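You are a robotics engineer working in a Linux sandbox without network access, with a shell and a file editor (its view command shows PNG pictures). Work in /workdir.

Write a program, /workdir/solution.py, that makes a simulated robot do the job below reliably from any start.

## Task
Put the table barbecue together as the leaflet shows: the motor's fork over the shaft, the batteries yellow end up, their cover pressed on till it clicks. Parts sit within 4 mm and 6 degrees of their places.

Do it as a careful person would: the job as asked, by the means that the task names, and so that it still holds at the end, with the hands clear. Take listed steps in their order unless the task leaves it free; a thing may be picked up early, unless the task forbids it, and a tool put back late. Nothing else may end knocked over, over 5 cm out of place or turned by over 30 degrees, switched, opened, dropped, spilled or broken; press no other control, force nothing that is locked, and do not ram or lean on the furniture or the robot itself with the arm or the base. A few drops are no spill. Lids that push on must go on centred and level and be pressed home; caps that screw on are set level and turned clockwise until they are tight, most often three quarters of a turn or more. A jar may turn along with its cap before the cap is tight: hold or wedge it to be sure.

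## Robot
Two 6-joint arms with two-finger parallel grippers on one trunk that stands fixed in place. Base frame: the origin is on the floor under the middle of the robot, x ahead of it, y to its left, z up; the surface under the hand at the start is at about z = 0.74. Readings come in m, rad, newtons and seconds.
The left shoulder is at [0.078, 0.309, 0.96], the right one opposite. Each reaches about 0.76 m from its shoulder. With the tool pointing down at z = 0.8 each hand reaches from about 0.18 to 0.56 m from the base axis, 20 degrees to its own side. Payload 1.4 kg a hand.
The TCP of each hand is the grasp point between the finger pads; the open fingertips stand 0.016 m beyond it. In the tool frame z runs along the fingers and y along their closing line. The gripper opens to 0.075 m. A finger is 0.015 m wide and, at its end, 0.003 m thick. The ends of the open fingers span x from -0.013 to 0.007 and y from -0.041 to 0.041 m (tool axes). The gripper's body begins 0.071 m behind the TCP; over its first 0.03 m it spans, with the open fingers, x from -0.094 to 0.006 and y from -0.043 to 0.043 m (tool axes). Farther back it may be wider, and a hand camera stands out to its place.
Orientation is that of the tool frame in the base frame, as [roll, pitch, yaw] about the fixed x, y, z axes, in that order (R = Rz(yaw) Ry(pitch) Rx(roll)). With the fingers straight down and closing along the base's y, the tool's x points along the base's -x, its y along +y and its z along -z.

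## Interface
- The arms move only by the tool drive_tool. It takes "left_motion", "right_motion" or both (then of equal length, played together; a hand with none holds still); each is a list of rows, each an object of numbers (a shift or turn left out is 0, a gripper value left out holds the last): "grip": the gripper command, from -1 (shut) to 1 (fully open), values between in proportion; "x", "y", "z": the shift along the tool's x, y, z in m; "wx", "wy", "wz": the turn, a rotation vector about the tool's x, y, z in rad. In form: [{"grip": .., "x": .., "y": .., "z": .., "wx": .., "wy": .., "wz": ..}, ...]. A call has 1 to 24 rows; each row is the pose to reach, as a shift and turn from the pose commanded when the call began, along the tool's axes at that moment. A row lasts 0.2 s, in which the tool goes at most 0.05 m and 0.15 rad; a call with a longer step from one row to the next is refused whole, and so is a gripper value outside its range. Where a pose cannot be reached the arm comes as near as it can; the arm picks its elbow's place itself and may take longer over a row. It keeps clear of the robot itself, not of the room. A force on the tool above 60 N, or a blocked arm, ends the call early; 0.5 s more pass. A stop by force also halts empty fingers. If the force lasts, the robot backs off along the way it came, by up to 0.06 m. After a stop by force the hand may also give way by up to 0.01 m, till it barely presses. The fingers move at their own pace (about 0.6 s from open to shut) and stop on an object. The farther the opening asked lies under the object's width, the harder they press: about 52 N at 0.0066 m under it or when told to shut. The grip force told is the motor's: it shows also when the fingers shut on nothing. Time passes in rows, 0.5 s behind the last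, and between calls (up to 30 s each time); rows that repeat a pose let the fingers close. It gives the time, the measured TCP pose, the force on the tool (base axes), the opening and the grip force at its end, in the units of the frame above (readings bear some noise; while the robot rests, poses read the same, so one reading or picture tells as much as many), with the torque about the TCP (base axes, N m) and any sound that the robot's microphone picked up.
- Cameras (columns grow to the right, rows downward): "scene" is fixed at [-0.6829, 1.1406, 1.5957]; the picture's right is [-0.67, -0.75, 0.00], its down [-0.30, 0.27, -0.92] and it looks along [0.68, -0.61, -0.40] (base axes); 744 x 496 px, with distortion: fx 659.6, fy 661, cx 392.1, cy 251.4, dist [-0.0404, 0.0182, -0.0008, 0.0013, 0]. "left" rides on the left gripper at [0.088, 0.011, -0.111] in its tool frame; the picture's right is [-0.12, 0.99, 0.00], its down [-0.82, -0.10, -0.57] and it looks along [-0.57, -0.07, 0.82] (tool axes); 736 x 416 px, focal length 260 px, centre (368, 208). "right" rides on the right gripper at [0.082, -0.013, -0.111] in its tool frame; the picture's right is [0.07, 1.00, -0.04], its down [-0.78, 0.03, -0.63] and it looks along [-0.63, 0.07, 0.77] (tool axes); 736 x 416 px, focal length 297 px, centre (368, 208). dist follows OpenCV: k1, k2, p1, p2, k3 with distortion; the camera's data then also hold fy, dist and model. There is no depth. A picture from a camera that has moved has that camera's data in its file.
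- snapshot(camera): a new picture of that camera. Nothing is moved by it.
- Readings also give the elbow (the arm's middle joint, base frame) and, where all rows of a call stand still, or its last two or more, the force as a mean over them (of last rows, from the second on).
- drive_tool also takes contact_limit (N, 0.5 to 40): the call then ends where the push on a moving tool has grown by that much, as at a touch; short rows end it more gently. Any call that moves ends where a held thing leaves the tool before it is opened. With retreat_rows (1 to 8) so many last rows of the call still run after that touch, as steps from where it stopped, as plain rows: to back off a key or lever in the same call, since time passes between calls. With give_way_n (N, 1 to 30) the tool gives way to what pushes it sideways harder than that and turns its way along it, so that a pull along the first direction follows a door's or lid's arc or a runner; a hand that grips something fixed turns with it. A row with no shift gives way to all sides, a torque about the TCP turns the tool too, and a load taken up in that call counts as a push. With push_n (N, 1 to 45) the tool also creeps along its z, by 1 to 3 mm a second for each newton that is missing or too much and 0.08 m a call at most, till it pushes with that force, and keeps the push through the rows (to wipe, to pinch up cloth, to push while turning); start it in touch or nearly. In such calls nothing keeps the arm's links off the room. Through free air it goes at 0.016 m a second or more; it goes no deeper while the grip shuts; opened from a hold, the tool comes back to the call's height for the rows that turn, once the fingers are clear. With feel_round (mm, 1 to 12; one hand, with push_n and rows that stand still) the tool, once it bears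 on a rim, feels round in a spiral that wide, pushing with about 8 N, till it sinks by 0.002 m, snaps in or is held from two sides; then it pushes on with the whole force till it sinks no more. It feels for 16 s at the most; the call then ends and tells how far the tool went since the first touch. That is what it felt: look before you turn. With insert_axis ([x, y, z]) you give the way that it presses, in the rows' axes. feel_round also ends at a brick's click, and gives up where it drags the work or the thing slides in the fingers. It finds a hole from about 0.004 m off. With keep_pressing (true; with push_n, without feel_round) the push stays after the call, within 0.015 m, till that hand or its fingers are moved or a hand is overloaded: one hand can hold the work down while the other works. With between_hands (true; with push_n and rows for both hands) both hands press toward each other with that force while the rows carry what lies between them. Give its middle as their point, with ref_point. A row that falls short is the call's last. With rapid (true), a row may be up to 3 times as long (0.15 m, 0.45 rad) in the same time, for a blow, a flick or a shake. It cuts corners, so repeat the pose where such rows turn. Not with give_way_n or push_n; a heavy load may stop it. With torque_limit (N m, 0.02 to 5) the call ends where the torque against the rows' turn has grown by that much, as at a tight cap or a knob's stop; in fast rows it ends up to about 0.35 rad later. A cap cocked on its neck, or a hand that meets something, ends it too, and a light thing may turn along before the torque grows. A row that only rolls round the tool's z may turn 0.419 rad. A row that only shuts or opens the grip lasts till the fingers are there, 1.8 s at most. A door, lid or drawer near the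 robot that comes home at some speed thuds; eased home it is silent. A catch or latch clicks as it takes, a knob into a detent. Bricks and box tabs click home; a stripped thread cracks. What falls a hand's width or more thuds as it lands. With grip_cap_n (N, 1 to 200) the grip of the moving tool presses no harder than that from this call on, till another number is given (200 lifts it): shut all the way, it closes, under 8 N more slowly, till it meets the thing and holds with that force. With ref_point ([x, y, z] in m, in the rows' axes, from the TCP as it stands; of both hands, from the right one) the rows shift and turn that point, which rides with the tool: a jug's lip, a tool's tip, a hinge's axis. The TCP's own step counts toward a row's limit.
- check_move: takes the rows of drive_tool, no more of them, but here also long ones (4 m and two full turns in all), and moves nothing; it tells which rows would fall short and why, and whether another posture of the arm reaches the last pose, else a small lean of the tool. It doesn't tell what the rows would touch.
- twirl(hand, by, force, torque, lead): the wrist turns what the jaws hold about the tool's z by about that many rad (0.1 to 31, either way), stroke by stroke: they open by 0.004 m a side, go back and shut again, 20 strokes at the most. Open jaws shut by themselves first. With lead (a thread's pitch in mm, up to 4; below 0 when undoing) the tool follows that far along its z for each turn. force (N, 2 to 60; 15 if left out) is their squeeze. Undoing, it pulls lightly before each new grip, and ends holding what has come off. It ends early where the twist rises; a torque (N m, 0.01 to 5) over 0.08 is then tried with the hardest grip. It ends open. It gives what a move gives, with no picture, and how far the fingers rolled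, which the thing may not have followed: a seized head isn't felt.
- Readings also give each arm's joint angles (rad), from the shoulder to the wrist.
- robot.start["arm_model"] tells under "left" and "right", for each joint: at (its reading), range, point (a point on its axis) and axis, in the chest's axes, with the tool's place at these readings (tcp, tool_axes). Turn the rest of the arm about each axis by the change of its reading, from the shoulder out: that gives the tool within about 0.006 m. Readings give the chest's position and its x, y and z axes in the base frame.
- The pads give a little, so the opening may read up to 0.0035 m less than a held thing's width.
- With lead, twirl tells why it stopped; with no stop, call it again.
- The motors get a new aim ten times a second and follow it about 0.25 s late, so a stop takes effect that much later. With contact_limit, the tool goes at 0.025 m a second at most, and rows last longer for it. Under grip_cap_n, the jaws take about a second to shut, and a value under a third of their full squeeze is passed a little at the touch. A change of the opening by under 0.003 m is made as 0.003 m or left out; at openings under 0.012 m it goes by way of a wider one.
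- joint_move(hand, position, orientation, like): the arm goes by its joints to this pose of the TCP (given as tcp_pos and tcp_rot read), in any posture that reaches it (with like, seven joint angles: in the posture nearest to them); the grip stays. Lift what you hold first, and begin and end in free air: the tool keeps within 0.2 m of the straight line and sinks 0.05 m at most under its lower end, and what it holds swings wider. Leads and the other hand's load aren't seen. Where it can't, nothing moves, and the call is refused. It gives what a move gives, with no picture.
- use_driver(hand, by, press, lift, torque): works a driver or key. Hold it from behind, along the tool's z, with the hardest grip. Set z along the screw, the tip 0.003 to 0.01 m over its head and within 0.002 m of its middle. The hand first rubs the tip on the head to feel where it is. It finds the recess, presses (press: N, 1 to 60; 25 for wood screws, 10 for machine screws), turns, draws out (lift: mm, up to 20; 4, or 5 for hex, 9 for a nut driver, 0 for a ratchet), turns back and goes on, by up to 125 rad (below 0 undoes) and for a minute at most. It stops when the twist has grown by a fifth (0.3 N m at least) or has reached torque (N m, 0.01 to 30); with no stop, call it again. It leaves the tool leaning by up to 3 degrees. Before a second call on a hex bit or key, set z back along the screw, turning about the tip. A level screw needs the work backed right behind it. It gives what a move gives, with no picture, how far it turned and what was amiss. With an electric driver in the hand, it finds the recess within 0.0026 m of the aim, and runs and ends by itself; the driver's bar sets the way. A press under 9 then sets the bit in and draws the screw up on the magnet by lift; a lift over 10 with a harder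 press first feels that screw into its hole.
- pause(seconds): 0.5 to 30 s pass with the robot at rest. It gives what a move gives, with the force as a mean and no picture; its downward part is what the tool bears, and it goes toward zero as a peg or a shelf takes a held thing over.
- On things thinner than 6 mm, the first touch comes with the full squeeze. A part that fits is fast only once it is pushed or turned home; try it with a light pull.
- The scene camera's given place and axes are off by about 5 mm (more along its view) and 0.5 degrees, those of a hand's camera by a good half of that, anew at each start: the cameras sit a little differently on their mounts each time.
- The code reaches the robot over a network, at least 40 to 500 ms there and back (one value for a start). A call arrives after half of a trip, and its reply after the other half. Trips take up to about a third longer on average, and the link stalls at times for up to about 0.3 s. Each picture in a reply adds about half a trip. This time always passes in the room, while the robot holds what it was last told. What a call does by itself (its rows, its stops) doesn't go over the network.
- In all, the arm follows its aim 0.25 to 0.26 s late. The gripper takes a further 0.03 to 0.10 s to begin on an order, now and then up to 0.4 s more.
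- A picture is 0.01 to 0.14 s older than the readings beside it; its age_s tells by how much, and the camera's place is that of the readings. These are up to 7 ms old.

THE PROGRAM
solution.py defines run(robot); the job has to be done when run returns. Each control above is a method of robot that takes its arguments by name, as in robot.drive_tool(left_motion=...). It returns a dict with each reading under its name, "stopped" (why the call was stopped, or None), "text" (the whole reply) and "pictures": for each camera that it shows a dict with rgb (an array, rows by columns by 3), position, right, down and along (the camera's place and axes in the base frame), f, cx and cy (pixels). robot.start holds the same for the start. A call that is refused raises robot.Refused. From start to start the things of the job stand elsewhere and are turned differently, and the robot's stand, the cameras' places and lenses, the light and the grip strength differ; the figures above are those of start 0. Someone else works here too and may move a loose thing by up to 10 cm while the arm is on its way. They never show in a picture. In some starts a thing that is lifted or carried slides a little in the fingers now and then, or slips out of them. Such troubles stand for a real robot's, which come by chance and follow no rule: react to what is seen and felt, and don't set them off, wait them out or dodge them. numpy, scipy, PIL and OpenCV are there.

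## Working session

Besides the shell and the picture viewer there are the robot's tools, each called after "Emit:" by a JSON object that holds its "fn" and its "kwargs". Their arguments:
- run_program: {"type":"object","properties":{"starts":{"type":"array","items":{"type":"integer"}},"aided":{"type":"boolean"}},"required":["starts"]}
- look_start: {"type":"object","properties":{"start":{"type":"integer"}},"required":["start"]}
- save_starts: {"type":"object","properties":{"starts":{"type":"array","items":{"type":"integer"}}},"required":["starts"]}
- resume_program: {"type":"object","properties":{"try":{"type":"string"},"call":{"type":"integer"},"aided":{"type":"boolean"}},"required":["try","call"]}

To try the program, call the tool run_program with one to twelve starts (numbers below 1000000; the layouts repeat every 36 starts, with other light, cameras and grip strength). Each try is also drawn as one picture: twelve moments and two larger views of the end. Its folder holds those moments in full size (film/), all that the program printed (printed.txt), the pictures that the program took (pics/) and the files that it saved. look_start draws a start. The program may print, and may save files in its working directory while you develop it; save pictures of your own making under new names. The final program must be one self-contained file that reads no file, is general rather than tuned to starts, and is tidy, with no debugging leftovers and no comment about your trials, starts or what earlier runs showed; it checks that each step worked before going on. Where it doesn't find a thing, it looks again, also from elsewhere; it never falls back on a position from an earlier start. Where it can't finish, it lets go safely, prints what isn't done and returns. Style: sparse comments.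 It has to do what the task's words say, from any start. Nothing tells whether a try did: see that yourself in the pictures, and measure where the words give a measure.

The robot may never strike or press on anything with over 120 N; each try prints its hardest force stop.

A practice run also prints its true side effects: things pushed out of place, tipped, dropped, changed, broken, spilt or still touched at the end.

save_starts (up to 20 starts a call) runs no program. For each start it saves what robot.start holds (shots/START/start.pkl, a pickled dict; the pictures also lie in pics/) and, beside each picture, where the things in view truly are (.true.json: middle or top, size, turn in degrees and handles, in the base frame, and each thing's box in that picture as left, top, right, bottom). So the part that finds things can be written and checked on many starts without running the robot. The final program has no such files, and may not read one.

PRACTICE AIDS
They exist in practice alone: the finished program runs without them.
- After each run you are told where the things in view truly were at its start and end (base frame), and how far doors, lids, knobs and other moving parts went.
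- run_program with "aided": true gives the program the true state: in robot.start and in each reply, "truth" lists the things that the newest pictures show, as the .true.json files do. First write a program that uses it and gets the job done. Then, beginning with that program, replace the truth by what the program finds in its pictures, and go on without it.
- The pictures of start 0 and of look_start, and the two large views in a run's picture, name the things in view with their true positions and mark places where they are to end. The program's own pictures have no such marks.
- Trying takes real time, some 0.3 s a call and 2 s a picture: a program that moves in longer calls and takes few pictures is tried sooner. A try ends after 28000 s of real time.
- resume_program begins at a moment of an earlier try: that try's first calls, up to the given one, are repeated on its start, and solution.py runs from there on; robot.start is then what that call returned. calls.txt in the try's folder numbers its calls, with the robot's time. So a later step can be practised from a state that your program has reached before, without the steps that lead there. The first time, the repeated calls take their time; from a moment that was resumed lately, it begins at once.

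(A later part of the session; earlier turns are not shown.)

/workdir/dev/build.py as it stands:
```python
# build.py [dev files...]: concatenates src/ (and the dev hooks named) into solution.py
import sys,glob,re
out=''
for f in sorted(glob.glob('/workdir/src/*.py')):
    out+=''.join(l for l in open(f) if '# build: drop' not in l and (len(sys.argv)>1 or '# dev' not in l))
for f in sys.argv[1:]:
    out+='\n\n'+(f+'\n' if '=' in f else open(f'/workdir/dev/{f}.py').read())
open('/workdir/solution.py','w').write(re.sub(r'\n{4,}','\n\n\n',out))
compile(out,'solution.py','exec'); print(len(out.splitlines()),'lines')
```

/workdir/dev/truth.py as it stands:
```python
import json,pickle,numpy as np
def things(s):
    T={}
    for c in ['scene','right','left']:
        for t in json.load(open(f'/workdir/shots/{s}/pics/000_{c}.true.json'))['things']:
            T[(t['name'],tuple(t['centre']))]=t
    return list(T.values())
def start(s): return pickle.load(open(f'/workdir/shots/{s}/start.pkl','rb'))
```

```bash
cd /workdir && cat src/g_plan.py
```

```text
from f_find import *  # build: drop


# ---------------------------------------------------------------- planning

REGRIP_COST, DRAG_COST, HOPELESS_COST = 2.5, 2.0, 9.0


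class Planner(Finder):
    """Chooses grips, places to set parts down, and where the trough has to stand."""

    def grips(self, kind):
        holds = kind.holds
        return pose(holds.axes, holds.points * self.scale - PAD * holds.axes[..., 2])

    def opening(self, kind, hold):
        width = kind.holds.widths[hold] * self.scale
        return np.clip(WIDEST, width + 0.009, width + 2 * kind.play)

    def lift(self, thing):
        """How far a part has to be raised to come free."""
        return 0.008 + (thing.kind.entry if thing.rides_on(self.trough) else thing.kind.lift)

    def seat_on_trough(self, step):
        _, place, yaw = STEPS[step]
        return pose(rz(yaw * DEG), np.multiply(place, MM * self.scale))

    def riders(self):
        """The trough and all that is on it."""
        return [thing for thing in self.things if thing.rides_on(self.trough)]

    # grips

    def strain(self, arm, tools, rise, rough=False):
        """What it costs to come near the arm's limits at the poses and `rise` above them."""
        solve = arm.joints_for if rough else arm.solve
        spare = np.minimum(solve(tools)[1], solve(shift(z=rise) @ tools)[1]) - 0.03 * rough
        return np.where(spare > 0.025, 8 * (0.25 - spare).clip(0), np.inf)

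    def pick_costs(self, arm, thing, at=None, ignore=()):
        """For each hold, the cost of taking the thing by it, and the best of its like turns."""
        kind, real = thing.kind, at is None
        tools = (thing.at if real else at) @ kind.turns[:, None] @ self.grips(kind)
        distinct, first, back = np.unique(tools.reshape(-1, 16).round(5) + 0, True, True, axis=0)
        distinct = distinct.reshape(-1, 4, 4)
        lift = self.lift(thing) if real else 0.018
        costs = self.strain(arm, distinct, lift)
        for tool in thing.tried * real:
            costs += 2 * np.exp(-norm(twist_between(tool, distinct) * np.repeat([50, 4], 3), axis=1) ** 2)
        openings = self.opening(kind, first % tools.shape[1])
        for opening in np.unique(openings[np.isfinite(costs)]):
            some = np.isfinite(costs) & (openings == opening)
            there = distinct[some]
            ends = np.array([there, there @ shift(z=-0.04), shift(z=lift) @ there])
            gaps = self.clearance(arm, arm.solve(ends)[0], opening,
                                  ignore=ignore if real else [thing]).min(0)
            costs[some] += np.where(gaps > 0.002, 100 * (0.004 - gaps).clip(0), np.inf)
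        costs = costs[back].reshape(tools.shape[:2])
        return costs.min(0), costs.argmin(0)

    def room_costs(self, arm, step):
        """For each hold, the cost of its own, and none but if the hand has room at the seat."""
        kind, size = STEPS[step][0], pose(np.eye(3) * self.scale)
        bodies = [self.trough.body] + [(STEPS[k][0].shape, self.trough.at @ self.seat_on_trough(k) @ size)
                                       for k in range(step)]
        tools = self.trough.at @ self.seat_on_trough(step) @ self.grips(kind)
        costs = kind.holds.costs.copy()
        for width in np.unique(kind.holds.widths):
            some, balls = kind.holds.widths == width, arm.hand_balls(width * self.scale + 0.004)
            radii = balls[:, 3] + 0.005 * (balls[:, 3] > 0.008)
            gaps = self.gap(apply(tools[some], balls[:, :3]), radii, bodies)
            costs[some] += np.where(gaps > -0.003, 500 * (0.001 - gaps).clip(0), np.inf)
        return costs

    def seat_costs(self, arm, step):
        kind = STEPS[step][0]
        tools = self.trough.at @ self.seat_on_trough(step) @ self.grips(kind)
        costs = self.room_costs(arm, step) + self.strain(arm, tools, kind.entry + 0.02)
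        some = np.isfinite(costs)
        if some.any():
            gaps = self.clearance(arm, arm.solve(tools[some])[0], 0.03,
                                  ignore=self.riders() + [self.parts[step]])
            costs[some] += np.where(gaps > 0.008, 0, np.inf)
        return costs

    def plan_direct(self, step):
        """The cheapest arm, hold and like turn that bring a step's part to its seat in one go."""
        plans = []
        for arm in self.arms:
            costs, turns = self.pick_costs(arm, self.parts[step])
            costs += self.seat_costs(arm, step)
            plans.append((costs.min(), arm, costs.argmin(), turns[costs.argmin()]))
        return min(plans, key=lambda plan: plan[0])

    # the table from above

    def free_map(self, bodies, above=0.0):
        """Each cell's distance from the bodies' parts that stand higher than `above`."""
        free = np.ones(MAP_SIZE, np.uint8)
        for shape, placement in bodies:
            for hull in shape.hulls:
                corners = apply(placement, hull)
                if corners[:, 2].max() > self.level + above:
                    patch(free, corners, 0)
        return cv2.distanceTransform(free, cv2.DIST_L2, 5).clip(0, 100) * CELL

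    def mark_table(self):
        """The table is trusted only as far as things stand on it."""
        area = np.zeros(MAP_SIZE, np.uint8)
        patch(area, np.concatenate([apply(thing.body[1], thing.kind.shape.corners)
                                    for thing in self.things if thing.parent is self.table]), 1)
        self.inland = cv2.distanceTransform(area, cv2.DIST_L2, 5) * CELL

    def free_spots(self, thing, keep_off=()):
        """Upright poses on the table where the thing has room, and a cost for tight ones."""
        kind = thing.kind
        x, y, yaw = combinations(np.arange(0.2, 0.72, 0.025), np.arange(-0.75, 0.5, 0.025),
                                 np.arange(0, 360 / len(kind.turns), 30) * DEG)
        spots = pose(rz(yaw), np.c_[x, y, 0 * x + self.level])
        bodies = [t.body for t in self.things if t is not thing] + list(keep_off)
        outline = footprint(kind.shape.probes * self.scale)
        room = least_on(self.free_map(bodies), spots, outline)
        good = (room > 0.018) & (least_on(self.inland, spots, outline) > 0.003)
        return spots[good], 40 * (0.045 - room[good]).clip(0)

    def plan_shift(self, step, keep_off=()):
        """A spot to bring a step's part to, from which it can be taken on to its seat."""
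        thing = self.parts[step]
        kind, grips = thing.kind, self.grips(thing.kind)
        spots, crowded = self.free_spots(thing, keep_off)
        picks = [self.pick_costs(arm, thing) for arm in self.arms]
        seats = [kind.holds.costs if keep_off else self.seat_costs(arm, step) for arm in self.arms]

        def cheapest(arm, costs):
            holds = [k for k in np.lexsort((costs, ~kind.holds.usual)) if np.isfinite(costs[k])][:40]
            turns = kind.turns[::len(kind.turns) // 6 or 1]
            tools = spots[:, None] @ (turns[:, None] @ grips[holds]).reshape(-1, 4, 4)
            return (self.strain(arm, tools, 0.02, rough=True)
                    + np.tile(costs[holds], len(turns))).min(1, initial=np.inf)

        there = [cheapest(arm, pick[0] + kind.holds.costs) for arm, pick in zip(self.arms, picks)]
        onward = [cheapest(arm, seat) for arm, seat in zip(self.arms, seats)]
        rough = (np.min(there, 0) + np.min(onward, 0) + crowded
                 + norm(spots[:, :3, 3] - thing.at[:3, 3], axis=1))
        plans = []
        for k in np.argsort(rough)[:min(60, np.isfinite(rough).sum())]:
            onward = min((self.pick_costs(arm, thing, spots[k])[0] + seat).min()
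                         for arm, seat in zip(self.arms, seats))
            for arm, (costs, turns) in zip(self.arms, picks):
                down, down_turns = self.pick_costs(arm, thing, spots[k])
                costs = costs + kind.holds.costs + down + onward + crowded[k]
                hold = costs.argmin()
                if np.isfinite(costs[hold]):
                    plans.append((costs[hold], arm, hold, turns[hold],
                                  spots[k] @ kind.turns[down_turns[hold]]))
            if len(plans) > 5:
                break
        return min(plans, key=lambda plan: plan[0])[1:] if plans else None

    def plan_press(self, step):
        """An arm, and where its fingertips go on the top of a seated part, in the trough's axes."""
        heading, pitch = combinations(np.arange(0, 360, 15) * DEG, np.arange(0, 25, 5) * DEG)
        touches = (self.seat_on_trough(step) @ shift(z=STEPS[step][0].shape.high[2] * self.scale)
                   @ pose(rz(heading) @ ry(-pitch) @ DOWN) @ shift(z=-0.015))
        tools, plans = self.trough.at @ touches, []
        for arm in self.arms:
            gaps = self.clearance(arm, arm.solve(tools)[0], 0.024, ignore=[self.parts[step]])
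            costs = (self.strain(arm, tools, 0.03) + 8 * pitch + np.abs(np.sin(heading))
                     + np.where(gaps > 0.002, 0, np.inf))
            plans.append((costs.min(), arm, touches[costs.argmin()]))
        return min(plans, key=lambda plan: plan[0])

    # the trough's place

    def stand_costs(self, stands, steps, rough):
        """For each pose of the trough, what the steps would cost. The first has to be possible."""
        total = np.zeros(len(stands))
        for step, holds in steps:
            kind, alive = STEPS[step][0], np.isfinite(total)
            best = np.full(alive.sum(), np.inf if step == steps[0][0] else HOPELESS_COST)
            for arm, costs in zip(self.arms, holds):
                for hold in np.nonzero(np.isfinite(costs) & kind.holds.usual)[0]:
                    open_to = best > costs[hold]
                    if open_to.any():
                        tools = stands[alive][open_to] @ (self.seat_on_trough(step) @ self.grips(kind)[hold])
                        cost = costs[hold] + self.strain(arm, tools, kind.entry + 0.025, rough)
                        cost[(tools @ arm.mount)[:, 0, 3] < 0.19] = np.inf
                        best[open_to] = np.minimum(best[open_to], cost)
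            total[alive] += best
            total[total > total.min() + 16] = np.inf
        return total

    def plan_drag(self, steps):
        """The trough's way to the best place for the steps, and the small parts that bar it."""
        here, riders = self.trough.at, self.riders()
        grid = [here[0, 3] + np.arange(-30, 8) * 0.018, here[1, 3] + np.arange(-14, 15) * 0.018,
                yaw_of(here) + np.arange(-20, 21) * 9 * DEG]
        x, y, yaw = combinations(*grid)
        number = np.arange(len(x)).reshape([len(g) for g in grid])
        stands, start = pose(rz(yaw), np.c_[x, y, 0 * x + here[2, 3]]), number[30, 14, 20]

        outline = footprint(np.concatenate([apply(inv(here) @ t.body[1], t.kind.shape.probes)
                                            for t in riders] + [TROUGH_FLOOR * self.scale]))
        tiers = np.array([0, 0.036, 0.053, 0.075])
        tier = np.searchsorted(tiers, outline[:, 2] - 0.005).clip(1) - 1
        near = np.nonzero((least_on(self.inland, stands, outline[tier == 0]) > 0.012)
                          | (norm(stands[:, :3, 3] - here[:3, 3], axis=1) < 0.04)
                          & (np.abs(yaw - yaw[start]) < 10 * DEG))[0]

        def gaps(things, tiers):
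            least, bodies = np.zeros(len(stands)), [thing.body for thing in things]
            least[near] = np.min([least_on(self.free_map(bodies, above), stands[near], outline[tier == k])
                                  for k, above in enumerate(tiers)], 0)
            return least

        rest = [t for t in self.things if t not in riders and t.rides_on(self.table)]
        small = [t for t in rest if t.kind in (MOTOR, BATTERY, COVER)]
        groups = [[t for t in rest if t not in small]] + [[t] for t in small]
        passing = np.array([gaps(group, tiers) for group in groups])
        beside = np.array([gaps([t for t in group if t in self.parts], 0 * tiers) for group in groups])
        crowded = 60 * (0.03 - beside).clip(0) + 4 * (beside < 0.005)
        crowded[0] /= 4

        moves = np.array([m for m in product((-1, 0, 1), repeat=3) if any(m)])
        inner = np.intersect1d(number[1:-1, 1:-1, 1:-1], near)
        tails = np.repeat(inner, len(moves))
        heads = tails + np.tile(moves @ number.strides // number.itemsize, len(inner))
        lengths = np.tile(norm(moves * [0.018, 0.018, 0.025], axis=1), len(inner))
        ways = []
        for stays in product((True, False), repeat=len(small)):
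            stays = np.array([True, *stays])
            gap = passing[stays].min(0)
            free = gap[heads] > min(0.009, gap[start] - 0.002)
            weights = lengths * (2 + 500 * (0.025 - gap[heads]).clip(0))
            graph = csr_matrix((weights[free], (tails[free], heads[free])), (len(x), len(x)))
            cost, before = dijkstra(graph, indices=start, return_predecessors=True)
            cost += DRAG_COST * (cost > 0) + REGRIP_COST * (~stays).sum() + crowded[stays].sum(0)
            ways.append((cost, before, [t for t, stay in zip(small, stays[1:]) if not stay]))

        holds = []
        for step in steps:
            regrip = REGRIP_COST if self.parts[step].parent is self.table else np.inf
            holds.append((step, [self.room_costs(arm, step) + np.minimum(
                self.pick_costs(arm, self.parts[step], ignore=riders)[0], regrip) for arm in self.arms]))
        way = np.min([cost for cost, _, _ in ways], 0)
        goals = np.nonzero(np.isfinite(way))[0]
        for rough, keep in ((True, 150), (False, 1)):
            total = way[goals] + self.stand_costs(stands[goals], holds, rough)
            goals = goals[np.argsort(total)[:keep]]
        path = [goals[0] if np.isfinite(total.min()) else start]
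        _, before, barring = min(ways, key=lambda one: one[0][path[0]])
        while path[-1] != start:
            path.append(before[path[-1]])
        corners = np.c_[x, y, yaw][path[::-1]]
        corners[1:-1] = (corners[:-2] + 2 * corners[1:-1] + corners[2:]) / 4
        return pose(rz(corners[:, 2]), np.insert(corners[:, :2], 2, here[2, 3], 1)), barring

    def plan_trough_grip(self, path):
        """The arm and hold that take the trough farthest along its way."""
        grips, riders, plans = self.grips(TROUGH), self.riders(), []
        for arm in self.arms:
            costs = self.pick_costs(arm, self.trough)[0] + TROUGH.holds.costs
            for hold in np.nonzero(np.isfinite(costs))[0]:
                angles, spare = arm.solve(path @ grips[hold])
                free = (spare > 0.025) & (self.clearance(arm, angles, 0.02, ignore=riders) > 0.012)
                reach = np.cumprod(free).sum()
                while 1 < reach < len(path) and spare[reach - 1] < 0.12:
                    reach -= 1
                cost = costs[hold] + 4 * (0.25 - spare[reach - 1]).clip(0)
                plans.append((cost - 0.6 * reach - 3 * (reach == len(path)), arm, hold, reach))
        plans = [plan for plan in plans if plan[3] > 1]
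        return min(plans, key=lambda plan: plan[0])[1:] if plans else None
```

```bash
cd /workdir && cat src/i_job.py
```

```text
from g_plan import *  # build: drop


# ---------------------------------------------------------------- handling the parts

CREEP = sigmas(0.4, 0.1, 0.4, 0.15, 0.8, 0.15)
OFFSETS = np.transpose(combinations(*[np.arange(-3.2, 3.3, 0.4) * MM] * 2))
PATIENCE = 45


class Handler(Planner):
    """Takes, carries, drags and seats things, and checks each move."""

    def base(self, step):
        return self.all(MOTOR)[0] if STEPS[step][0] in (BATTERY, COVER) else self.trough

    def seat(self, step):
        base, seat = self.base(step), self.seat_on_trough(step)
        if base is not self.trough:
            seat = inv(self.seat_on_trough(self.parts.index(base))) @ seat
        return base.at @ seat

    def off_seat(self, step):
        return twist_between(np.eye(4), inv(self.seat(step)) @ self.parts[step].at)

    def approach(self, arm, thing, grip, opening, short=0):
        """Brings the jaws to a pose on the thing, looking on the way."""
        planned = thing.at @ grip
        thing.tried.append(planned)
        self.park(self.other(arm))
        self.hover(arm, planned)
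        for back in (0.03, short):
            view = self.look(arm)
            if not self.track(view, thing):
                raise Lost(thing)
            self.mind_twins([view], thing)
            change = twist_between(planned, thing.at @ grip)
            if norm(change[:3]) > 0.012 or norm(change[3:]) > 8 * DEG:
                thing.tried.pop()
                raise Trouble(f"the {thing.kind.name} has moved")
            if back > short:
                arm.jaws(opening)
            arm.trim()
            arm.move(self.stand_off(arm, thing.at @ grip, back, opening), 0.008)

    def grasp(self, arm, thing, hold):
        kind = thing.kind
        self.approach(arm, thing, self.grips(kind)[hold], self.opening(kind, hold))
        arm.jaws(0)
        print('  width', arm.width, 'miss', arm.miss / sigmas(1, 1, 1, 1, 1, 1))  # dev
        if not -0.0035 < arm.width - kind.holds.widths[hold] * self.scale < 0.002 or arm.width < 0.001:
            arm.jaws(self.opening(kind, hold))
            arm.move(self.stand_off(arm, arm.at, 0.03, arm.width))
            raise Trouble(f"the {kind.name} was not gripped well")

    def take(self, arm, thing, hold, like):
        kind, grip = thing.kind, self.grips(thing.kind)[hold]
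        note(f'{kind.name.split()[-1]}:{arm.side[0]}{hold}@{kind.holds.rows[hold, 4]:.0f}')  # dev
        thing.local = thing.local @ kind.turns[like]
        self.grasp(arm, thing, hold)
        offset = twist_between(np.eye(4), inv(arm.at) @ thing.at @ grip)
        print('  offset', offset / sigmas(1, 1, 1, 1, 1, 1))  # dev
        centred = nudged(np.eye(4), offset * [1, 0, 1, 0, 1, 0])
        lift, self.origin = self.lift(thing), (thing.parent, thing.local)
        thing.attach(arm, arm.at @ centred @ inv(grip), sigmas(1.2, 0.6, 1.2, 0.8, 1.2, 0.8))
        arm.hold(thing)
        self.track(self.look(arm), thing)
        arm.move(shift(z=lift) @ arm.aim, 0.008)
        if arm.miss[2] < -0.003:
            arm.trim()
            arm.move(arm.aim, 0.004)

    def preview(self, arm, tool):
        """Looks at the trough from where a load that hides it is going to be held."""
        self.park(self.other(arm))
        self.travel(arm, self.within_reach(arm, shift(z=0.08) @ tool), 0.065)
        if not self.track(self.look(arm), self.trough):
            raise Lost(self.trough)

    def watch(self, arm, base=None):
        """Looks at how the load sits in the hand, and at what it is to go on."""
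        view = self.look(arm)
        arm.held.loosen(CREEP)
        if base is not None and not self.track(view, base):
            base = self.trough if base.rides_on(self.trough) else base
            fit = self.fit(view, base)
            if fit.length > 150 and fit.score < base.kind.plain:
                raise Lost(base)
        self.track(view, arm.held)

    def lower(self, arm, place, start, end=-0.001):
        """Lets the load down over a place until it bears; tells how high over it that is."""
        lag = 0
        for height in np.r_[np.arange(start - 0.002, end + 0.001, -0.004), end]:
            arm.move(shift(z=height) @ place @ inv(arm.held.local), 0.003)
            print('  down', round(height / MM), arm.miss / sigmas(1, 1, 1, 1, 1, 1), arm.force)  # dev
            if arm.miss[2] > np.clip(lag + 0.0018, 0.0028, 0.006):
                break
            lag = arm.miss[2]
        return arm.held.at[2, 3] - place[2, 3]

    def insert(self, arm, base, seat, entry):
        """Lets the load into a seat on `base`. Where it lands on the rim, it is lifted and tried
        at the likeliest spot that is left."""
        thing, rim = arm.held, entry * self.scale
        stretch = np.maximum(thing.kind.slack / 0.0018, 1)
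        chances = np.exp(-0.5 * (norm(OFFSETS, axis=1) / 0.0013) ** 2)

        def tool(aside, height):
            return self.within_reach(arm, base.at @ seat @ shift(*aside, height) @ inv(thing.local))

        def off():
            return twist_between(np.eye(4), inv(base.at @ seat) @ thing.at)

        self.travel(arm, tool((0, 0), rim + 0.02))
        for attempt in range(16):
            aside = OFFSETS[chances.argmax()] * stretch
            for height in (0.012, 0.007, 0.003)[attempt > 0:]:
                if attempt % 2 == 0 and height > 0.003:
                    self.watch(arm, base)
                if attempt == 0 or height == 0.003:
                    arm.trim()
                arm.move(tool(aside, rim + height), 0.004)
                print('  over', aside / MM, off() / sigmas(1, 1, 1, 1, 1, 1), 'miss', arm.miss / sigmas(1, 1, 1, 1, 1, 1), arm.force)  # dev
            chances *= 1 - 0.8 * np.exp(-0.5 * (norm(OFFSETS - off()[:2] / stretch, axis=1) / 0.0006) ** 2)
            height = self.lower(arm, base.at @ seat @ shift(*aside), rim)
            if height < 0.004:
                self.watch(arm, base)
                print('  lowered', (off() / sigmas(1, 1, 1, 1, 1, 1)).round(1))  # dev
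                if off()[2] < 0.004 and norm(off()[3:]) < 4 * DEG:
                    return
            note('x')  # dev
            rim = max(rim, min(height, entry * self.scale + 0.004))
            arm.move(tool(aside, rim + 0.012), 0.008)
        raise Trouble(f"the {thing.kind.name} does not go into its seat")

    def centre(self, arm, step):
        """Shifts a load that has much play in its seat to the middle of it."""
        for _ in range(3):
            if norm(self.off_seat(step)[:2]) < 0.001:
                break
            note('c')  # dev
            arm.move(self.seat(step) @ shift(z=0.006) @ inv(arm.held.local), 0.003)
            arm.trim()
            self.lower(arm, self.seat(step), 0.005, 0)
            self.watch(arm, self.base(step))
            print('  centred', self.off_seat(step) / sigmas(1, 1, 1, 1, 1, 1))  # dev

    def release(self, arm, thing, parent, place, deviations):
        """Opens the jaws a little and draws them away. The thing rests level with the place."""
        arm.held, thing.fallen = None, parent is self.table and place[2, 2] < 0.9
        thing.attach(parent, nudged(place, twist_between(place, thing.at) * (PUSHED > 0)), deviations)
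        arm.jaws(arm.width + 0.008)
        self.withdraw(arm)

    def withdraw(self, arm):
        tool = arm.at
        arm.move(self.within_reach(arm, shift(z=0.028) @ tool), 0.008)
        self.hover(arm, tool)

    def suppose_seated(self, step):
        thing, slack = self.parts[step], self.parts[step].kind.slack
        off = self.off_seat(step)[:2].clip(-slack / 2, slack / 2)
        thing.attach(self.base(step), self.seat(step) @ shift(*off),
                     sigmas(*(0.6 * slack / MM), 0.5, 0.4, 0.3, 0.6))

    def looks_seated(self, views, step):
        """Whether the pictures show a part in its seat; None if they cannot show it."""
        self.suppose_seated(step)
        seen = [self.track(view, self.parts[step]) for view in views]
        off = self.off_seat(step)
        print('  end', self.parts[step].kind.name, seen, (off / sigmas(1, 1, 1, 1, 1, 1)).round(1))  # dev
        if any(one is not None for one in seen):
            return bool(any(seen) and norm(off[:3]) < 0.004 and norm(off[3:]) < 6 * DEG)

    def check(self, views, step):
        """Makes sure that a part is in its seat; in doubt, by closer looks from two sides."""
        thing = self.parts[step]
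        if self.looks_seated(views, step) is False:
            note('?')  # dev
            views = self.look_at(apply(thing.body[1], thing.kind.shape.middle), 0.2)
            if self.looks_seated(views, step) is False:
                self.done.discard(step)
                if not any(self.observe(view, thing) for view in views):
                    raise Lost(thing)
                raise Trouble(f"the {thing.kind.name} does not sit well")

    def put(self, arm, step):
        thing, base = self.parts[step], self.base(step)
        self.insert(arm, base, inv(base.at) @ self.seat(step), thing.kind.entry)
        if thing.kind is GRATE:
            self.centre(arm, step)
        self.done.add(step)
        self.latched |= thing.kind is COVER and arm.clicked
        self.release(arm, thing, base, self.seat(step), JOLTED)
        self.check([self.look(arm)], step)
        thing.tried.clear()

    def put_back(self, arm):
        parent, local = self.origin
        note('back')  # dev
        if parent is self.table:
            return self.set_down(arm, parent.at @ local)
        kind = arm.held.kind
        self.insert(arm, parent, local, kind.entry if parent.rides_on(self.trough) else kind.lift)
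        self.release(arm, arm.held, parent, parent.at @ local, JOLTED)

    def set_down(self, arm, spot):
        thing = arm.held
        self.travel(arm, self.within_reach(arm, shift(z=0.018) @ spot @ inv(thing.local)))
        self.watch(arm)
        arm.trim()
        self.lower(arm, spot, 0.012)
        self.release(arm, thing, self.table, spot, STANDING)
        if self.track(self.look(arm), thing) is False:
            raise Lost(thing)

    def press(self, step):
        """Presses on a seated part with the fingertips, ever harder, till it clicks."""
        cost, arm, touch = self.plan_press(step)
        self.presses += 1
        if not np.isfinite(cost):
            raise Trouble("no hand can press on the cover")
        self.approach(arm, self.trough, touch, 0.024, 0.008)
        start, arm.clicked = arm.at, False
        for force in (6, 14, 22, 28, 34, 40, 45, 45):
            arm.push(force)
            print('  press', force, twist_between(start, arm.at) / sigmas(1, 1, 1, 1, 1, 1), arm.force, tru('cover', 'trough'))  # dev
            if arm.clicked or start[2, 3] - arm.at[2, 3] > 0.02:
                break
        self.latched = arm.clicked
        note(f'press{force}{"!" if arm.clicked else "?"}')  # dev
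        arm.move(start, 0.003)
        self.withdraw(arm)
        self.check([self.look(arm)], step)

    def drag(self, path):
        plan = self.plan_trough_grip(path)
        if plan is None:
            raise Trouble("no hand can move the trough")
        arm, hold, reach = plan
        note(f'drag:{arm.side[0]}{reach}/{len(path)}>{yaw_of(path[-1]) / DEG:.0f}')  # dev
        self.grasp(arm, self.trough, hold)
        offset, self.shaken = inv(self.trough.at) @ arm.at, bool(self.done)
        self.trough.attach(arm, self.trough.at, STANDING)
        try:
            arm.follow(arm.solve(path[:reach] @ offset)[0], pace=0.2)
            self.trough.tried.clear()
            arm.move(arm.at, 0.004)
        finally:
            self.release(arm, self.trough, self.table, path[reach - 1], STANDING + PUSHED / 2)
        if not self.track(self.look(arm), self.trough):
            raise Lost(self.trough)


# ---------------------------------------------------------------- the job

COVERED_BY = {GRATE: SPIT, REST: SPIT, SHAFT: MOTOR, MOTOR: BATTERY, BATTERY: COVER, SPIT: GUARD}
COVER_STEP = [kind for kind, _, _ in STEPS].index(COVER)


class Job(Handler):
    def __init__(self, robot):
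        super().__init__(robot)
        self.done, self.missing, self.errands = set(), [], []
        self.docked = self.shaken = self.latched = False
        self.presses = self.recentrings = 0

    def take_stock(self):
        self.survey()
        self.trough, self.parts = self.all(TROUGH)[0], []
        for kind, _, _ in STEPS:
            self.parts.append(next(thing for thing in self.all(kind) if thing not in self.parts))
        self.mark_table()

    def carry(self, arm, step, hold, like, errand):
        """Takes up a part. What is to be done with it is tried in turn till the hand is free."""
        self.errands = [errand, self.put_back, self.put_back]
        self.done.discard(step)
        self.take(arm, self.parts[step], hold, like)

    def move_aside(self, step, keep_off=()):
        plan = self.plan_shift(step, keep_off)
        if plan is not None:
            arm, hold, like, spot = plan
            note('aside')  # dev
            self.carry(arm, step, hold, like, partial(self.set_down, spot=spot))
        return plan is not None

    def bring_trough(self, step):
        """Works toward a place for the trough where the hands reach all its seats, and tells
        whether there was anything to do."""
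        path, barring = self.plan_drag([k for k in range(step, len(STEPS) if step else 1)
                                        if k not in self.done])
        if barring:
            swept = [(TROUGH.shape, stand @ pose(np.eye(3) * self.scale)) for stand in path]
            if not self.move_aside(self.parts.index(barring[0]), swept):
                raise Trouble(f"the {barring[0].kind.name} is in the trough's way")
        elif len(path) > 1:
            self.drag(path)
        else:
            self.docked = step > 0
        return bool(barring) or len(path) > 1

    def review(self):
        """Checks the parts that are in place and can still be reached."""
        views = self.look_at(apply(self.trough.body[1], TROUGH.shape.middle), 0.26)
        if not sum(bool(self.track(view, self.trough)) for view in views):
            raise Lost(self.trough)
        placed = [STEPS[step][0] for step in self.done]
        for step in sorted(self.done):
            if COVERED_BY.get(STEPS[step][0]) not in placed:
                self.check(views, step)
        if SPIT not in placed and norm(self.off_seat(0)[:2]) > 0.0018 and self.recentrings < 3:
            self.recentrings += 1
            self.done.discard(0)
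        self.shaken = False

    def advance(self, step):
        """Does the next thing that a step needs."""
        thing = self.parts[step]
        easiest = min(self.seat_costs(arm, step).min() for arm in self.arms)
        if (step and not self.docked or easiest > HOPELESS_COST) and self.bring_trough(step):
            return
        if self.shaken:
            return self.review()
        cost, arm, hold, like = self.plan_direct(step)
        print(' cost', round(cost, 1), round(easiest, 1))  # dev
        if cost > easiest + REGRIP_COST and self.move_aside(step):
            return
        if not np.isfinite(cost):
            raise Trouble(f"no hand can bring the {thing.kind.name} to its seat")
        if thing.kind is GRATE and not thing.rides_on(self.trough):
            self.preview(arm, self.seat(step) @ self.grips(GRATE)[hold])
        self.carry(arm, step, hold, like, partial(self.put, step=step))

    def recover(self, thing):
        """Finds a thing again. It may have gone with what it rests on, or fallen."""
        base = thing.parent
        if isinstance(base, Thing):
            views = self.look_at(apply(base.body[1], base.kind.shape.middle), 0.32)
            if not sum(bool(self.track(view, base)) for view in views):
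                return self.recover(base)
            if sum(bool(self.track(view, thing)) for view in views):
                return
            thing.fallen = True
        if thing.fallen:
            self.done -= {step for step, part in enumerate(self.parts) if part.rides_on(thing)}
        self.search(thing)
        self.shaken |= bool(self.done) and (thing.fallen or thing is self.trough)
        self.docked &= thing is not self.trough

    def act(self):
        """Does the one thing that is most urgent, and tells whether there was any."""
        busy = [arm for arm in self.arms if arm.held]
        if self.missing:
            self.recover(self.missing[-1])
            self.missing.pop()
        elif busy:
            self.errands[0](busy[0])
        elif COVER_STEP in self.done and not self.latched and self.presses < 3:
            self.press(COVER_STEP)
        elif len(self.done) < len(STEPS):
            self.advance(min(set(range(len(STEPS))) - self.done))
        else:
            return False
        return True

    def take_in(self, trouble):
        """Takes note of what has gone wrong."""
        note(f'[{trouble} #{len(LOG)}]')  # dev
        if not isinstance(trouble, Lost):
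            self.errands = self.errands[1:] or [self.let_go]
            return
        thing = trouble.thing
        if thing.parent in self.arms:
            thing.parent.held, thing.fallen = None, True
            thing.attach(self.table, shift(z=self.level - thing.at[2, 3]) @ thing.at, JOLTED)
        self.missing.append(thing)

    def let_go(self, arm):
        """Sets the load down at the nearest free spot of the table that the hand can reach."""
        spots = self.free_spots(arm.held)[0]
        costs = (self.strain(arm, spots @ inv(arm.held.local), 0.02)
                 + 10 * norm(twist_between(arm.held.at, spots) * np.repeat([1, 0.1], 3), axis=1))
        if not np.isfinite(costs).any():
            raise Trouble(f"there is no place for the {arm.held.kind.name}")
        self.set_down(arm, spots[costs.argmin()])

    def work(self):
        self.take_stock()
        most, idle = 0, 0
        while idle < PATIENCE:
            try:
                if not self.act():
                    return
            except Trouble as trouble:
                self.take_in(trouble)
                idle += 2
            most, idle = max(most, len(self.done)), 0 if len(self.done) > most else idle + 1
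        raise Trouble("the job makes no headway")

    def wind_up(self):
        """Frees the hands, draws them back, and says what is left undone."""
        for arm in self.arms:
            for chore in [self.let_go] * bool(arm.held) + [self.park]:
                try:
                    chore(arm)
                except Trouble as trouble:
                    print(f"While clearing up: {trouble}.")
        left = [kind.name for step, (kind, _, _) in enumerate(STEPS) if step not in self.done]
        left += ["the cover's click"] * (not self.latched)
        print(f"Not done: {', '.join(left)}." if left else "The barbecue is put together.")


def run(robot):
    job = Job(robot)
    try:
        job.work()
    except Trouble as trouble:
        print(f"Stopped: {trouble}.")
    job.wind_up()
```

```bash
cd /workdir && cat dev/hook.py dev/r0.py dev/mock.py dev/r2.py; cat dev/sf.py
```

```text
# ---- dev hooks: logging
import pickle, time, traceback, builtins
np.set_printoptions(precision=2,suppress=True,linewidth=200)
LOG=[]; FITS=[]; OUT=[]; T0=time.time()
def print(*a,**k): OUT.append(' '.join(str(x) for x in a))
def say(*a): print(*a); builtins.print(*a)
NOTES=[]
def note(a): print('NOTE',a,len(LOG)); NOTES.append(a)
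class Tap:
    def __init__(s,r): s.r=r; s.start=r.start; s.Refused=r.Refused; LOG.append(('start',{},s.slim(r.start))); s.clock=0
    def slim(s,r):
        r=dict(r); r['pictures']={c:{**p,'rgb':cv2.imencode('.png',p['rgb'])[1]} for c,p in r.get('pictures',{}).items()}; return r
    def __getattr__(s,n):
        def f(**k):
            try: r=getattr(s.r,n)(**k)
            except s.r.Refused as e: print('   REFUSED',n,e); LOG.append((n,k,{'refused':str(e)})); raise
            LOG.append((n,k,s.slim(r))); s.clock=r.get('clock',s.clock)
            odd={a:b for a,b in r.items() if not a.startswith(('left_','right_','chest','left joints','right joints')) and a not in('text','pictures','clock','truth','taken','stopped')}
            if odd or r['stopped']: print('   !!',len(LOG)-1,n,str(odd or r['stopped'])[:260])
            return r
        return f
_fit=Room.fit
def fit(s,view,thing,*a,**k):
    t=time.time(); F=_fit(s,view,thing,*a,**k); d=twist_between(thing.at,F.at)/sigmas(1,1,1,1,1,1)
    sl,no=s.expect(view,thing)
    FITS.append(dict(pic=view.id,kind=thing.kind.name,camera=view.camera,guess=thing.at,at=F.at,scale=s.scale,score=F.score,length=F.length,spread=sl@s.belief.spread@sl.T+no,others=[(o.kind.name,o.at) for o in s.things if o is not thing]))
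    print(f'     fit {len(FITS)-1} pic {view.id} {thing.kind.name} {F.score:.2f}/{F.length:.0f} d',d.round(1),f'scale {s.scale:.4f}')
    return F
Room.fit=fit
MASKS={}
def tight(s,arm,g,path):
    G=s.clearance(arm,path,arm.width,s.load_of(arm)); G0=s.clearance(arm,path,arm.width); A=s.gap_between_arms(arm,path)-.02; k=np.minimum(G,A).argmin()
    c,r,tool=arm.balls(path[k],arm.width)
    if arm.held: l=apply(tool,s.load_of(arm)); c=np.r_[c,l]; r=np.r_[r,0*l[:,0]]
    w=min([(s.gap(c,r,[t.body]),t.kind.name) for t in s.things if t is not arm.held]+[(s.gap(c,r,[(TRUNK,np.eye(4))]),'trunk')])
    print(f'  TIGHT {g:.2f} at {k}/{len(path)} all {G[k]*1000:.0f} noload {G0[k]*1000:.0f} arms {A[k]*1000:.0f} {w[1]} {w[0]*1000:.0f}',path[0],path[-1])
Room.tight=tight
_look=Room.look
def look(s,arm=None):
    v=_look(s,arm); v.id=len(LOG)-1; MASKS[v.id]=np.packbits(v.clear); return v
Room.look=look
def finish():
    say(' '.join(NOTES),f'{time.time()-T0:.0f}s')
    open('out.txt','w').write('\n'.join(OUT)); pickle.dump(dict(log=LOG,fits=FITS,masks=MASKS),open('log.pkl','wb')); pickle.dump(STATES,open('states.pkl','wb'))
import io,zlib,glob
STATES={}
def dump_state(job):
    G={id(v):k for k,v in globals().items() if isinstance(v,(Kind,Shape)) or isinstance(v,type) and v.__module__==Job.__module__}
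    class P(pickle.Pickler):
        def persistent_id(s,o): return 'robot' if o is job.robot else 'none' if isinstance(o,View) else G.get(id(o))
    b=io.BytesIO(); P(b).dump(job); STATES[len(LOG)-1]=zlib.compress(b.getvalue(),1); print('STATE',len(LOG)-1)
def load_state(robot,run,call):
    class U(pickle.Unpickler):
        def persistent_load(s,k): return robot if k=='robot' else None if k=='none' else globals()[k]
    return U(io.BytesIO(zlib.decompress(pickle.load(open(f'/workdir/runs/{run}/states.pkl','rb'))[call]))).load()
def dumping(cls,name):
    f=getattr(cls,name)
    def g(s,*a,**k):
        if isinstance(s.robot,Tap): dump_state(s)
        return f(s,*a,**k)
    setattr(cls,name,g)
dumping(Job,'act')
def tru(*names):
    r=[r for _,_,r in LOG if r.get('truth')]
    return ' | '.join(f"{x['name'].split()[-1]} {x['centre']} {x['yaw']:.0f} t{x.get('tilt')}" for x in (r[-1]['truth'] if r else []) if x['name'].split()[-1] in names)
def truths():
    T={}
    for _,_,r in LOG:
        t=r.get('truth') or []
        if isinstance(t,dict): t=t['things']
        N={}
        for a in t: N.setdefault(a['name'].split()[-1],{})[tuple(a['centre'])]=a
        for n,v in N.items():
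            if len(v)>=len(T.get(n,[])): T[n]=list(v.values())
    return T
def from_truth(job,T,wide=sigmas(3,3,.3,.15,.15,2)):
    s=T['trough'][0]['size'][0]/.312; z=T['trough'][0]['foot_top_z'][0]+.002
    job.belief.scale=s; job.table.local[2,3]=z
    P=lambda t,dy=0:pose(rz((t['yaw']+dy)*DEG),(*t['centre'][:2],z))
    job.add(TROUGH,P(T['trough'][0])@shift(-.025*s,-.0225*s),wide)
    for n,k in dict(grate=GRATE,battery=BATTERY,cover=COVER,guard=GUARD).items():
        for t in T.get(n,[]): job.add(k,P(t),wide)
    job.add(MOTOR,P(T['motor'][0])@shift(.0055*s),wide)
    for n,k,dy in (('rest',REST_RACK,0),('shaft',CRADLE,0),('spit',SPIT_RACK,90)):
        M=P(T[n][0],dy); M[:2,3]=np.mean([t['centre'][:2] for t in T[n]],0); M=M@shift(-STOCK[k][0][1][0]*MM*s)
        job.add(k,M,wide)
    if 'leaflet' in T: job.add(LEAFLET,T['leaflet'],wide)
def assign(job):
    job.trough=job.all(TROUGH)[0]; job.parts=[]
    for kind,*_ in STEPS: job.parts.append([t for t in job.all(kind) if t not in job.parts][0])
    job.mark_table()
_run=run
def run(robot):
    try: _run(Tap(robot)); NOTES.append(OUT[-1])
    except Exception: say(traceback.format_exc()[-700:])
    finish()
# kinematic mock: runs the planning of the whole job on true layouts. mock.py 0,1,2 [seed for displaced things]
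import re,sys,time,glob,pickle,builtins,traceback,os
os.environ['OMP_NUM_THREADS']=os.environ['OPENBLAS_NUM_THREADS']='1'
sys.path.insert(0,'/workdir/dev')
import truth
for f in sorted(glob.glob('/workdir/src/*.py'))+['/workdir/dev/hook.py']:
    exec(compile(''.join(l if '# build: drop' not in l else '\n' for l in open(f)),f,'exec'))
LEAF=pickle.load(open('/workdir/dev/leaf.pkl','rb'))
class Mock:
    class Refused(Exception): pass
    def __init__(s,n): s.start=truth.start(n); s.r={k:v for k,v in s.start.items() if k!='pictures'}; s.r.update(stopped=None,text=''); s.rows=0; s.gap=1; s.gw=0
    def put(s,side,M): s.r[side+'_tcp_pos']=M[:3,3].tolist(); s.r[side+'_tcp_rot']=Rotation.from_matrix(M[:3,:3]).as_euler('xyz').tolist()
    def drive_tool(s,**k):
        for arm in s.job.arms:
            side=arm.side; rows=k.get(side+'_motion')
            if not rows: continue
            M=pose(Rotation.from_euler('xyz',s.r[side+'_tcp_rot']).as_matrix(),s.r[side+'_tcp_pos'])
            P=M@nudged(np.eye(4),np.array([[0]*6]+[[r[c] for c in('x','y','z','wx','wy','wz')] for r in rows],float)); d=twist_between(P[:-1],P[1:])
            assert norm(d[:,:3],axis=1).max()<.05 and norm(d[:,3:],axis=1).max()<.15,d
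            sp=arm.joints_for(P)[1].min()
            if sp<0: EV.append(f'REACH{sp:.2f}')
            s.put(side,P[-1]); s.rows+=len(rows)+3
            if 'grip' in rows[0]: s.r[side+'_gripper_width']=max(s.gw,(rows[0]['grip']+1)/2*.075)
        return dict(s.r,heard='click')
    def joint_move(s,**k): return dict(s.r)
EV=[]
class MJob(Job):
    def look(s,arm=None): return None
    def track(s,v,t): return True
    def mind_twins(s,v,t): pass
    def take_stock(s): pass
    def take_in(s,e):
        EV.append(f'<{e}>'); super().take_in(e); s.bad=getattr(s,'bad',0)+1
        if s.bad>2: raise Trouble('')
    def grasp(s,arm,t,h):
        s.robot.gw=t.kind.holds.widths[h]*s.scale
        EV.append(f"{t.kind.name.split()[-1][:2]}{arm.side[0].upper()}{round(np.degrees(np.arccos(-(t.at[:3,:3]@t.kind.holds.axes[h])[2,2].clip(-1,1))))}"+'*'*int(t.kind.holds.rows[h,6]>1.1))
        super().grasp(arm,t,h); s.robot.gw=0
    def set_down(s,*a,**k): super().set_down(*a,**k); EV[-1]='('+EV[-1]+')'
    def drag(s,p):
        super().drag(p); t=s.trough.at; EV[-1]=f'[{EV[-1]} {t[0,3]:.2f},{t[1,3]:.2f},{yaw_of(t)/DEG:.0f}]'
        if 0 in s.done: s.parts[0].local=s.seat_on_trough(0)@shift(.003,.002)
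def setup(n):
    m=Mock(n); job=m.job=MJob(m); T={'leaflet':LEAF[n%36]}
    for t in truth.things(n): T.setdefault(t['name'].split()[-1],[]).append(t)
    from_truth(job,T); assign(job); return job
def displace(job,t,rng):
    o=footprint(t.kind.shape.probes*job.scale); fm=job.free_map([x.body for x in job.things if not x.rides_on(t)])
    for _ in range(200):
        a=rng.uniform(0,6.28); d=rng.uniform(.05,.1); M=shift(d*np.cos(a),d*np.sin(a))@t.at@pose(rz(rng.uniform(-.3,.3)))
        if least_on(fm,M[None],o)[0]>.01 and M[0,3]>.22: t.local=inv(job.table.at)@M; return
if __name__=='__main__':
    V=os.environ.get('V')
    if not V: say=print
    for n in (range(36) if sys.argv[1]=='all' else range(0,36,2) if sys.argv[1]=='even' else range(1,36,2) if sys.argv[1]=='odd' else map(int,sys.argv[1].split(','))):
        t0=time.time(); EV.clear()
        try:
            job=setup(n); step=0
            if len(sys.argv)>2: displace(job,job.trough,np.random.default_rng([n,int(sys.argv[2])])); job.mark_table()
            job.work()
        except Trouble as e: EV.append(f'FAIL {e}')
        except Exception: EV.append(traceback.format_exc()[-600:])
        builtins.print(n,f'{time.time()-t0:.0f}s',re.sub(r'(sp[LR]\d+ ){6}','SP ',' '.join(EV)),flush=True)
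def run(robot):
    tap=Tap(robot)
    try:
        job=load_state(tap,'015_start2',338); arm=job.arms[1]; cover=job.all(COVER)[0]
        M=sigmas(1,1,1,1,1,1)
        def tool(): return pose(job.trough.at[:3,:3]@rz(180*DEG)@ry(0*DEG)@DOWN,apply(cover.body[1],[0,0,.0287]))@shift(z=-.015)
        say(arm.solve(tool())[1],job.clearance(arm,arm.solve(tool())[0],.04,ignore=[cover]))
        if job.clearance(arm,arm.solve(tool())[0],.04,ignore=[cover])<0 or arm.solve(tool())[1]<0: return
        cover.loosen(3*JOLTED); job.all(MOTOR)[0].loosen(JOLTED)
        job.hover(arm,tool()); job.track(job.look(arm),cover); say(job.off_seat(7)/M,job.off_seat(4)/M)
        arm.jaws(.04); arm.trim(); arm.move(shift(z=.015)@tool()); job.track(job.look(arm),cover); say(job.off_seat(7)/M,job.off_seat(4)/M)
        arm.trim(); arm.move(shift(z=.004)@tool(),.004); T=tool()
        for f in (6,12,18,24,28,32,36,40,44):
            r=tap.drive_tool(right_motion=[{}]*8,push_n=f); arm.note(r)
            say(f,(twist_between(T,arm.at)/M).round(1),arm.force,r.get('heard'),tru('cover','trough'))
            if arm.clicked or twist_between(T,arm.at)[2]<-.014: break
        job.look(arm)
        arm.command=arm.reading; arm.move(shift(z=.03)@T,.003); arm.fall_in_step(); job.hover(arm,T); cover.loosen(JOLTED); job.track(job.look(arm),cover); say(job.off_seat(7)/M,job.off_seat(4)/M,tru('cover'))
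        dump_state(job)
    except Exception: say(traceback.format_exc()[-700:])
    finish()
# sf.py run cols zoom items...: f12 = fit overlay (cropped), p30 = whole picture, p30:x:y:w:h = crop (upright coords)
import sys,glob,pickle; sys.path.insert(0,'/workdir/src'); sys.path.insert(0,'/workdir/dev')
from d_arm import *
import b_parts
from mont import mont
KINDS={k.name:k for k in vars(b_parts).values() if isinstance(k,Kind)}
def load(run): return pickle.load(open(sorted(glob.glob(f'/workdir/runs/*{run}/log.pkl'))[-1],'rb'))
def picture(D,i,c=None):
    P=D['log'][i][2]['pictures']; c=c or list(P)[0]; p=dict(P[c]); p['rgb']=cv2.imdecode(p['rgb'],1); return c,p
def view_of(D,F):
    c,p=picture(D,F['pic']); v=View(p,F['camera']); v.clear=np.unpackbits(D['masks'][F['pic']]).reshape(v.clear.shape); v.name=c
    S=pose(np.eye(3)*F['scale'])
    return v,[(KINDS[n].shape,a@S) for n,a in F['others'] if n in KINDS]
import os
CROP=tuple(map(int,os.environ.get("C","620,400").split(",")))
def overlay(D,k,z,crop=CROP):
    F=D['fits'][k] if isinstance(k,int) else k; v,O=view_of(D,F); sh=KINDS[F['kind']].shape
    idx,pts,ln=visible_edges(v,sh,F['at'],F['scale'],O,3000); px=v.project(apply(F['at'],pts if len(idx) else sh.corners))[0]
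    if z==0: z=float(np.clip(min(np.array(crop)/(np.ptp(px,axis=0)+30)),0.84,5))
    im=cv2.resize(v.rgb[...,::-1],None,fx=z,fy=z,interpolation=cv2.INTER_CUBIC)
    if len(idx) and not os.environ.get("RAW"):
        w=match(v,F['at'][None],pts,sh.tangent[idx],ln,0.8)[2][0]
        for p,ww in zip(px,w): cv2.circle(im,tuple((((p+0.5)*z-0.5)*16).astype(int)),12 if z>1.2 else 4,(0,255,0) if ww>0.3 else (255,0,255),-1,cv2.LINE_AA,4)
    c=(px.min(0)+px.max(0))/2*z; w,h=crop
    x=int(np.clip(c[0]-w/2,0,max(0,im.shape[1]-w))); y=int(np.clip(c[1]-h/2,0,max(0,im.shape[0]-h))); im=im[y:y+h,x:x+w]
    im=np.ascontiguousarray(im[::-1,::-1] if v.name!='scene' else im)
    cv2.putText(im,f"f{k if isinstance(k,int) else ''} p{F['pic']} {F['score']:.2f}",(5,18),0,0.55,(255,255,0),2); return im
if __name__=='__main__':
    D=load(sys.argv[1]); z=float(sys.argv[3]); ims=[]
    for a in sys.argv[4:]:
        if a[0]=='@': D=load(a[1:]); continue
        if a[0]=='f': ims.append(overlay(D,int(a[1:]),z)); continue
        i,*r=map(int,a[1:].split(':')); c,p=picture(D,i); im=p['rgb'][...,::-1]
        if c!='scene': im=im[::-1,::-1]
        if r: im=im[r[1]:r[1]+r[3],r[0]:r[0]+r[2]]
        zz=z or min(620/im.shape[1],400/im.shape[0])
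        im=cv2.resize(np.ascontiguousarray(im),None,fx=zz,fy=zz,interpolation=cv2.INTER_CUBIC); cv2.putText(im,a,(5,18),0,0.55,(255,255,0),2); ims.append(im)
    mont(ims,'/workdir/view/a.png',int(sys.argv[2]))
```

```bash
cd /workdir && python dev/build.py hook r0 && python -c "import solution" && wc -l solution.py && cat dev/endoff.py dev/ft.py dev/replay.py
```

```text
2367 lines
2367 solution.py
# endoff.py RUN: last truth of each part in the trough's axes (aided runs)
import sys,pickle,glob; sys.path.insert(0,'/workdir/src')
from b_parts import *
np.set_printoptions(precision=1,suppress=True,linewidth=200)
for run in sys.argv[1:]:
    D=pickle.load(open(sorted(glob.glob(f'/workdir/runs/*{run}/log.pkl'))[-1],'rb')); T={}
    for _,_,r in D['log']:
        N={}
        for a in r.get('truth') or []: N.setdefault(a['name'].split()[-1],[]).append(a)
        T.update(N)
    t=T['trough'][0]; s=t['size'][0]/.312
    M=pose(rz(t['yaw']*DEG),(*t['centre'][:2],t['foot_top_z'][0]+.002))@shift(-.025*s,-.0225*s)
    print(run,s,t)
    for n in ('grate','rest','shaft','motor','battery','cover','spit','guard'):
        for a in T[n]: print(' ',n,apply(inv(M),a['centre'])/s/MM,round(wrap(a['yaw']-t['yaw'],360),1),a.get('tilt'))
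# ft.py RUN...: runs the finder on the survey pictures of logged runs
import sys,time,glob,pickle,builtins,traceback,os
os.environ['OMP_NUM_THREADS']=os.environ['OPENBLAS_NUM_THREADS']='1'
sys.path.insert(0,'/workdir/dev')
import truth
for f in sorted(glob.glob('/workdir/src/*.py'))+['/workdir/dev/hook.py']:
    exec(compile(''.join(l if '# build: drop' not in l else '\n' for l in open(f)),f,'exec'))
LEAF=pickle.load(open('/workdir/dev/leaf.pkl','rb'))
def fat(r): return {**r,'pictures':{c:{**p,'rgb':cv2.imdecode(p['rgb'],1)} for c,p in r['pictures'].items()}}
def survey_of(run):
    f=sorted(glob.glob(f'/workdir/runs/*{run}/log.pkl'))[-1]; L=pickle.load(open(f,'rb'))['log']; n=int(f.split('start')[-1].split('/')[0])
    class R:
        start=fat(L[0][2])
        def snapshot(s,camera): return s.next
    r=R(); job=Job(r); V=[]; LOG.clear()
    for i,(name,k,rep) in enumerate(L):
        LOG.append(L[i])
        if name=='snapshot':
            r.next=fat(rep); arm={a.side:a for a in job.arms}.get(k['camera']); V.append(job.look(arm))
            if arm is None: break
        elif 'left_tcp_pos' in rep:
            for a in job.arms: a.note(rep)
    T=truths()
    if not T:
        for t in truth.things(n%36): T.setdefault(t['name'].split()[-1],[]).append(t)
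    T['leaflet']=LEAF[n%36]; true=Room(r); from_truth(true,T)
    return job,V,true
def err(kind,at,true):
    return min((norm(apply(at@m,kind.shape.corners)-apply(t.at,kind.shape.corners),axis=1).max()/MM for t in true.all(kind) for m in kind.turns),default=-1)
if __name__=='__main__':
  for run in sys.argv[1:]:
    job,V,true=survey_of(run); t0=time.time()
    ok=job.find_trough(V); o=[f'{run} trough e{err(TROUGH,job.things[0].at,true):.0f}']
    for kind in KIT[1:]:
        ok=job.find_new(V,kind,False)
        R=[(s*100,err(kind,a,true),m*100) for m,s,a in job.results]; lim=90 if kind is LEAFLET else 22
        good=[(k,x) for k,x in enumerate(R) if x[1]<lim]; bad=[x for x in R if x[1]>=lim]
        e=err(kind,job.all(kind)[-1].at,true) if ok else 999
        o.append(f'{kind.name[-5:]} '+(f'ERR{e:.0f} ' if e>lim else '')+(f'#{good[0][0]} {max(x[0] for k,x in good):.0f}/{max(x[2] for k,x in good):.0f}' if good else 'NONE')+(f' v {max(x[0] for x in bad):.0f}/{max(x[2] for x in bad):.0f}' if bad else ''))
    say(' | '.join(x for x in o if x[:5] in ('shaft','grate','motor','aflet','rests') or 'ERR' in x),*[x[8:] for x in OUT if 'twins' in x][-3:],f'{time.time()-t0:.0f}s')
# replay.py RUN: runs solution.py on the logged replies of RUN (writes out.txt etc. to /tmp/replay)
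import sys,os,pickle,cv2,glob
os.environ['OMP_NUM_THREADS']=os.environ['OPENBLAS_NUM_THREADS']='1'
L=pickle.load(open(sorted(glob.glob(f'/workdir/runs/*{sys.argv[1]}/log.pkl'))[-1],'rb'))['log']; END=int(sys.argv[2]) if len(sys.argv)>2 else len(L)
def fat(r): return {**r,'pictures':{c:{**p,'rgb':cv2.imdecode(p['rgb'],1)} for c,p in r['pictures'].items()}}
class R:
    class Refused(Exception): pass
    start=fat(L[0][2]); i=0
    def __getattr__(s,n):
        def f(**k):
            s.i+=1
            assert s.i<END and L[s.i][0]==n,(s.i,n)
            if 'refused' in L[s.i][2]: raise s.Refused(L[s.i][2]['refused'])
            return fat(L[s.i][2])
        return f
os.makedirs('/tmp/replay',exist_ok=True); sys.path.insert(0,'/workdir'); import solution; os.chdir('/tmp/replay')
if os.environ.get('PROF'):
    import cProfile,pstats; cProfile.run('solution.run(R())','/tmp/prof'); pstats.Stats('/tmp/prof').sort_stats('cumtime').print_stats(28)
else: solution.run(R())
```

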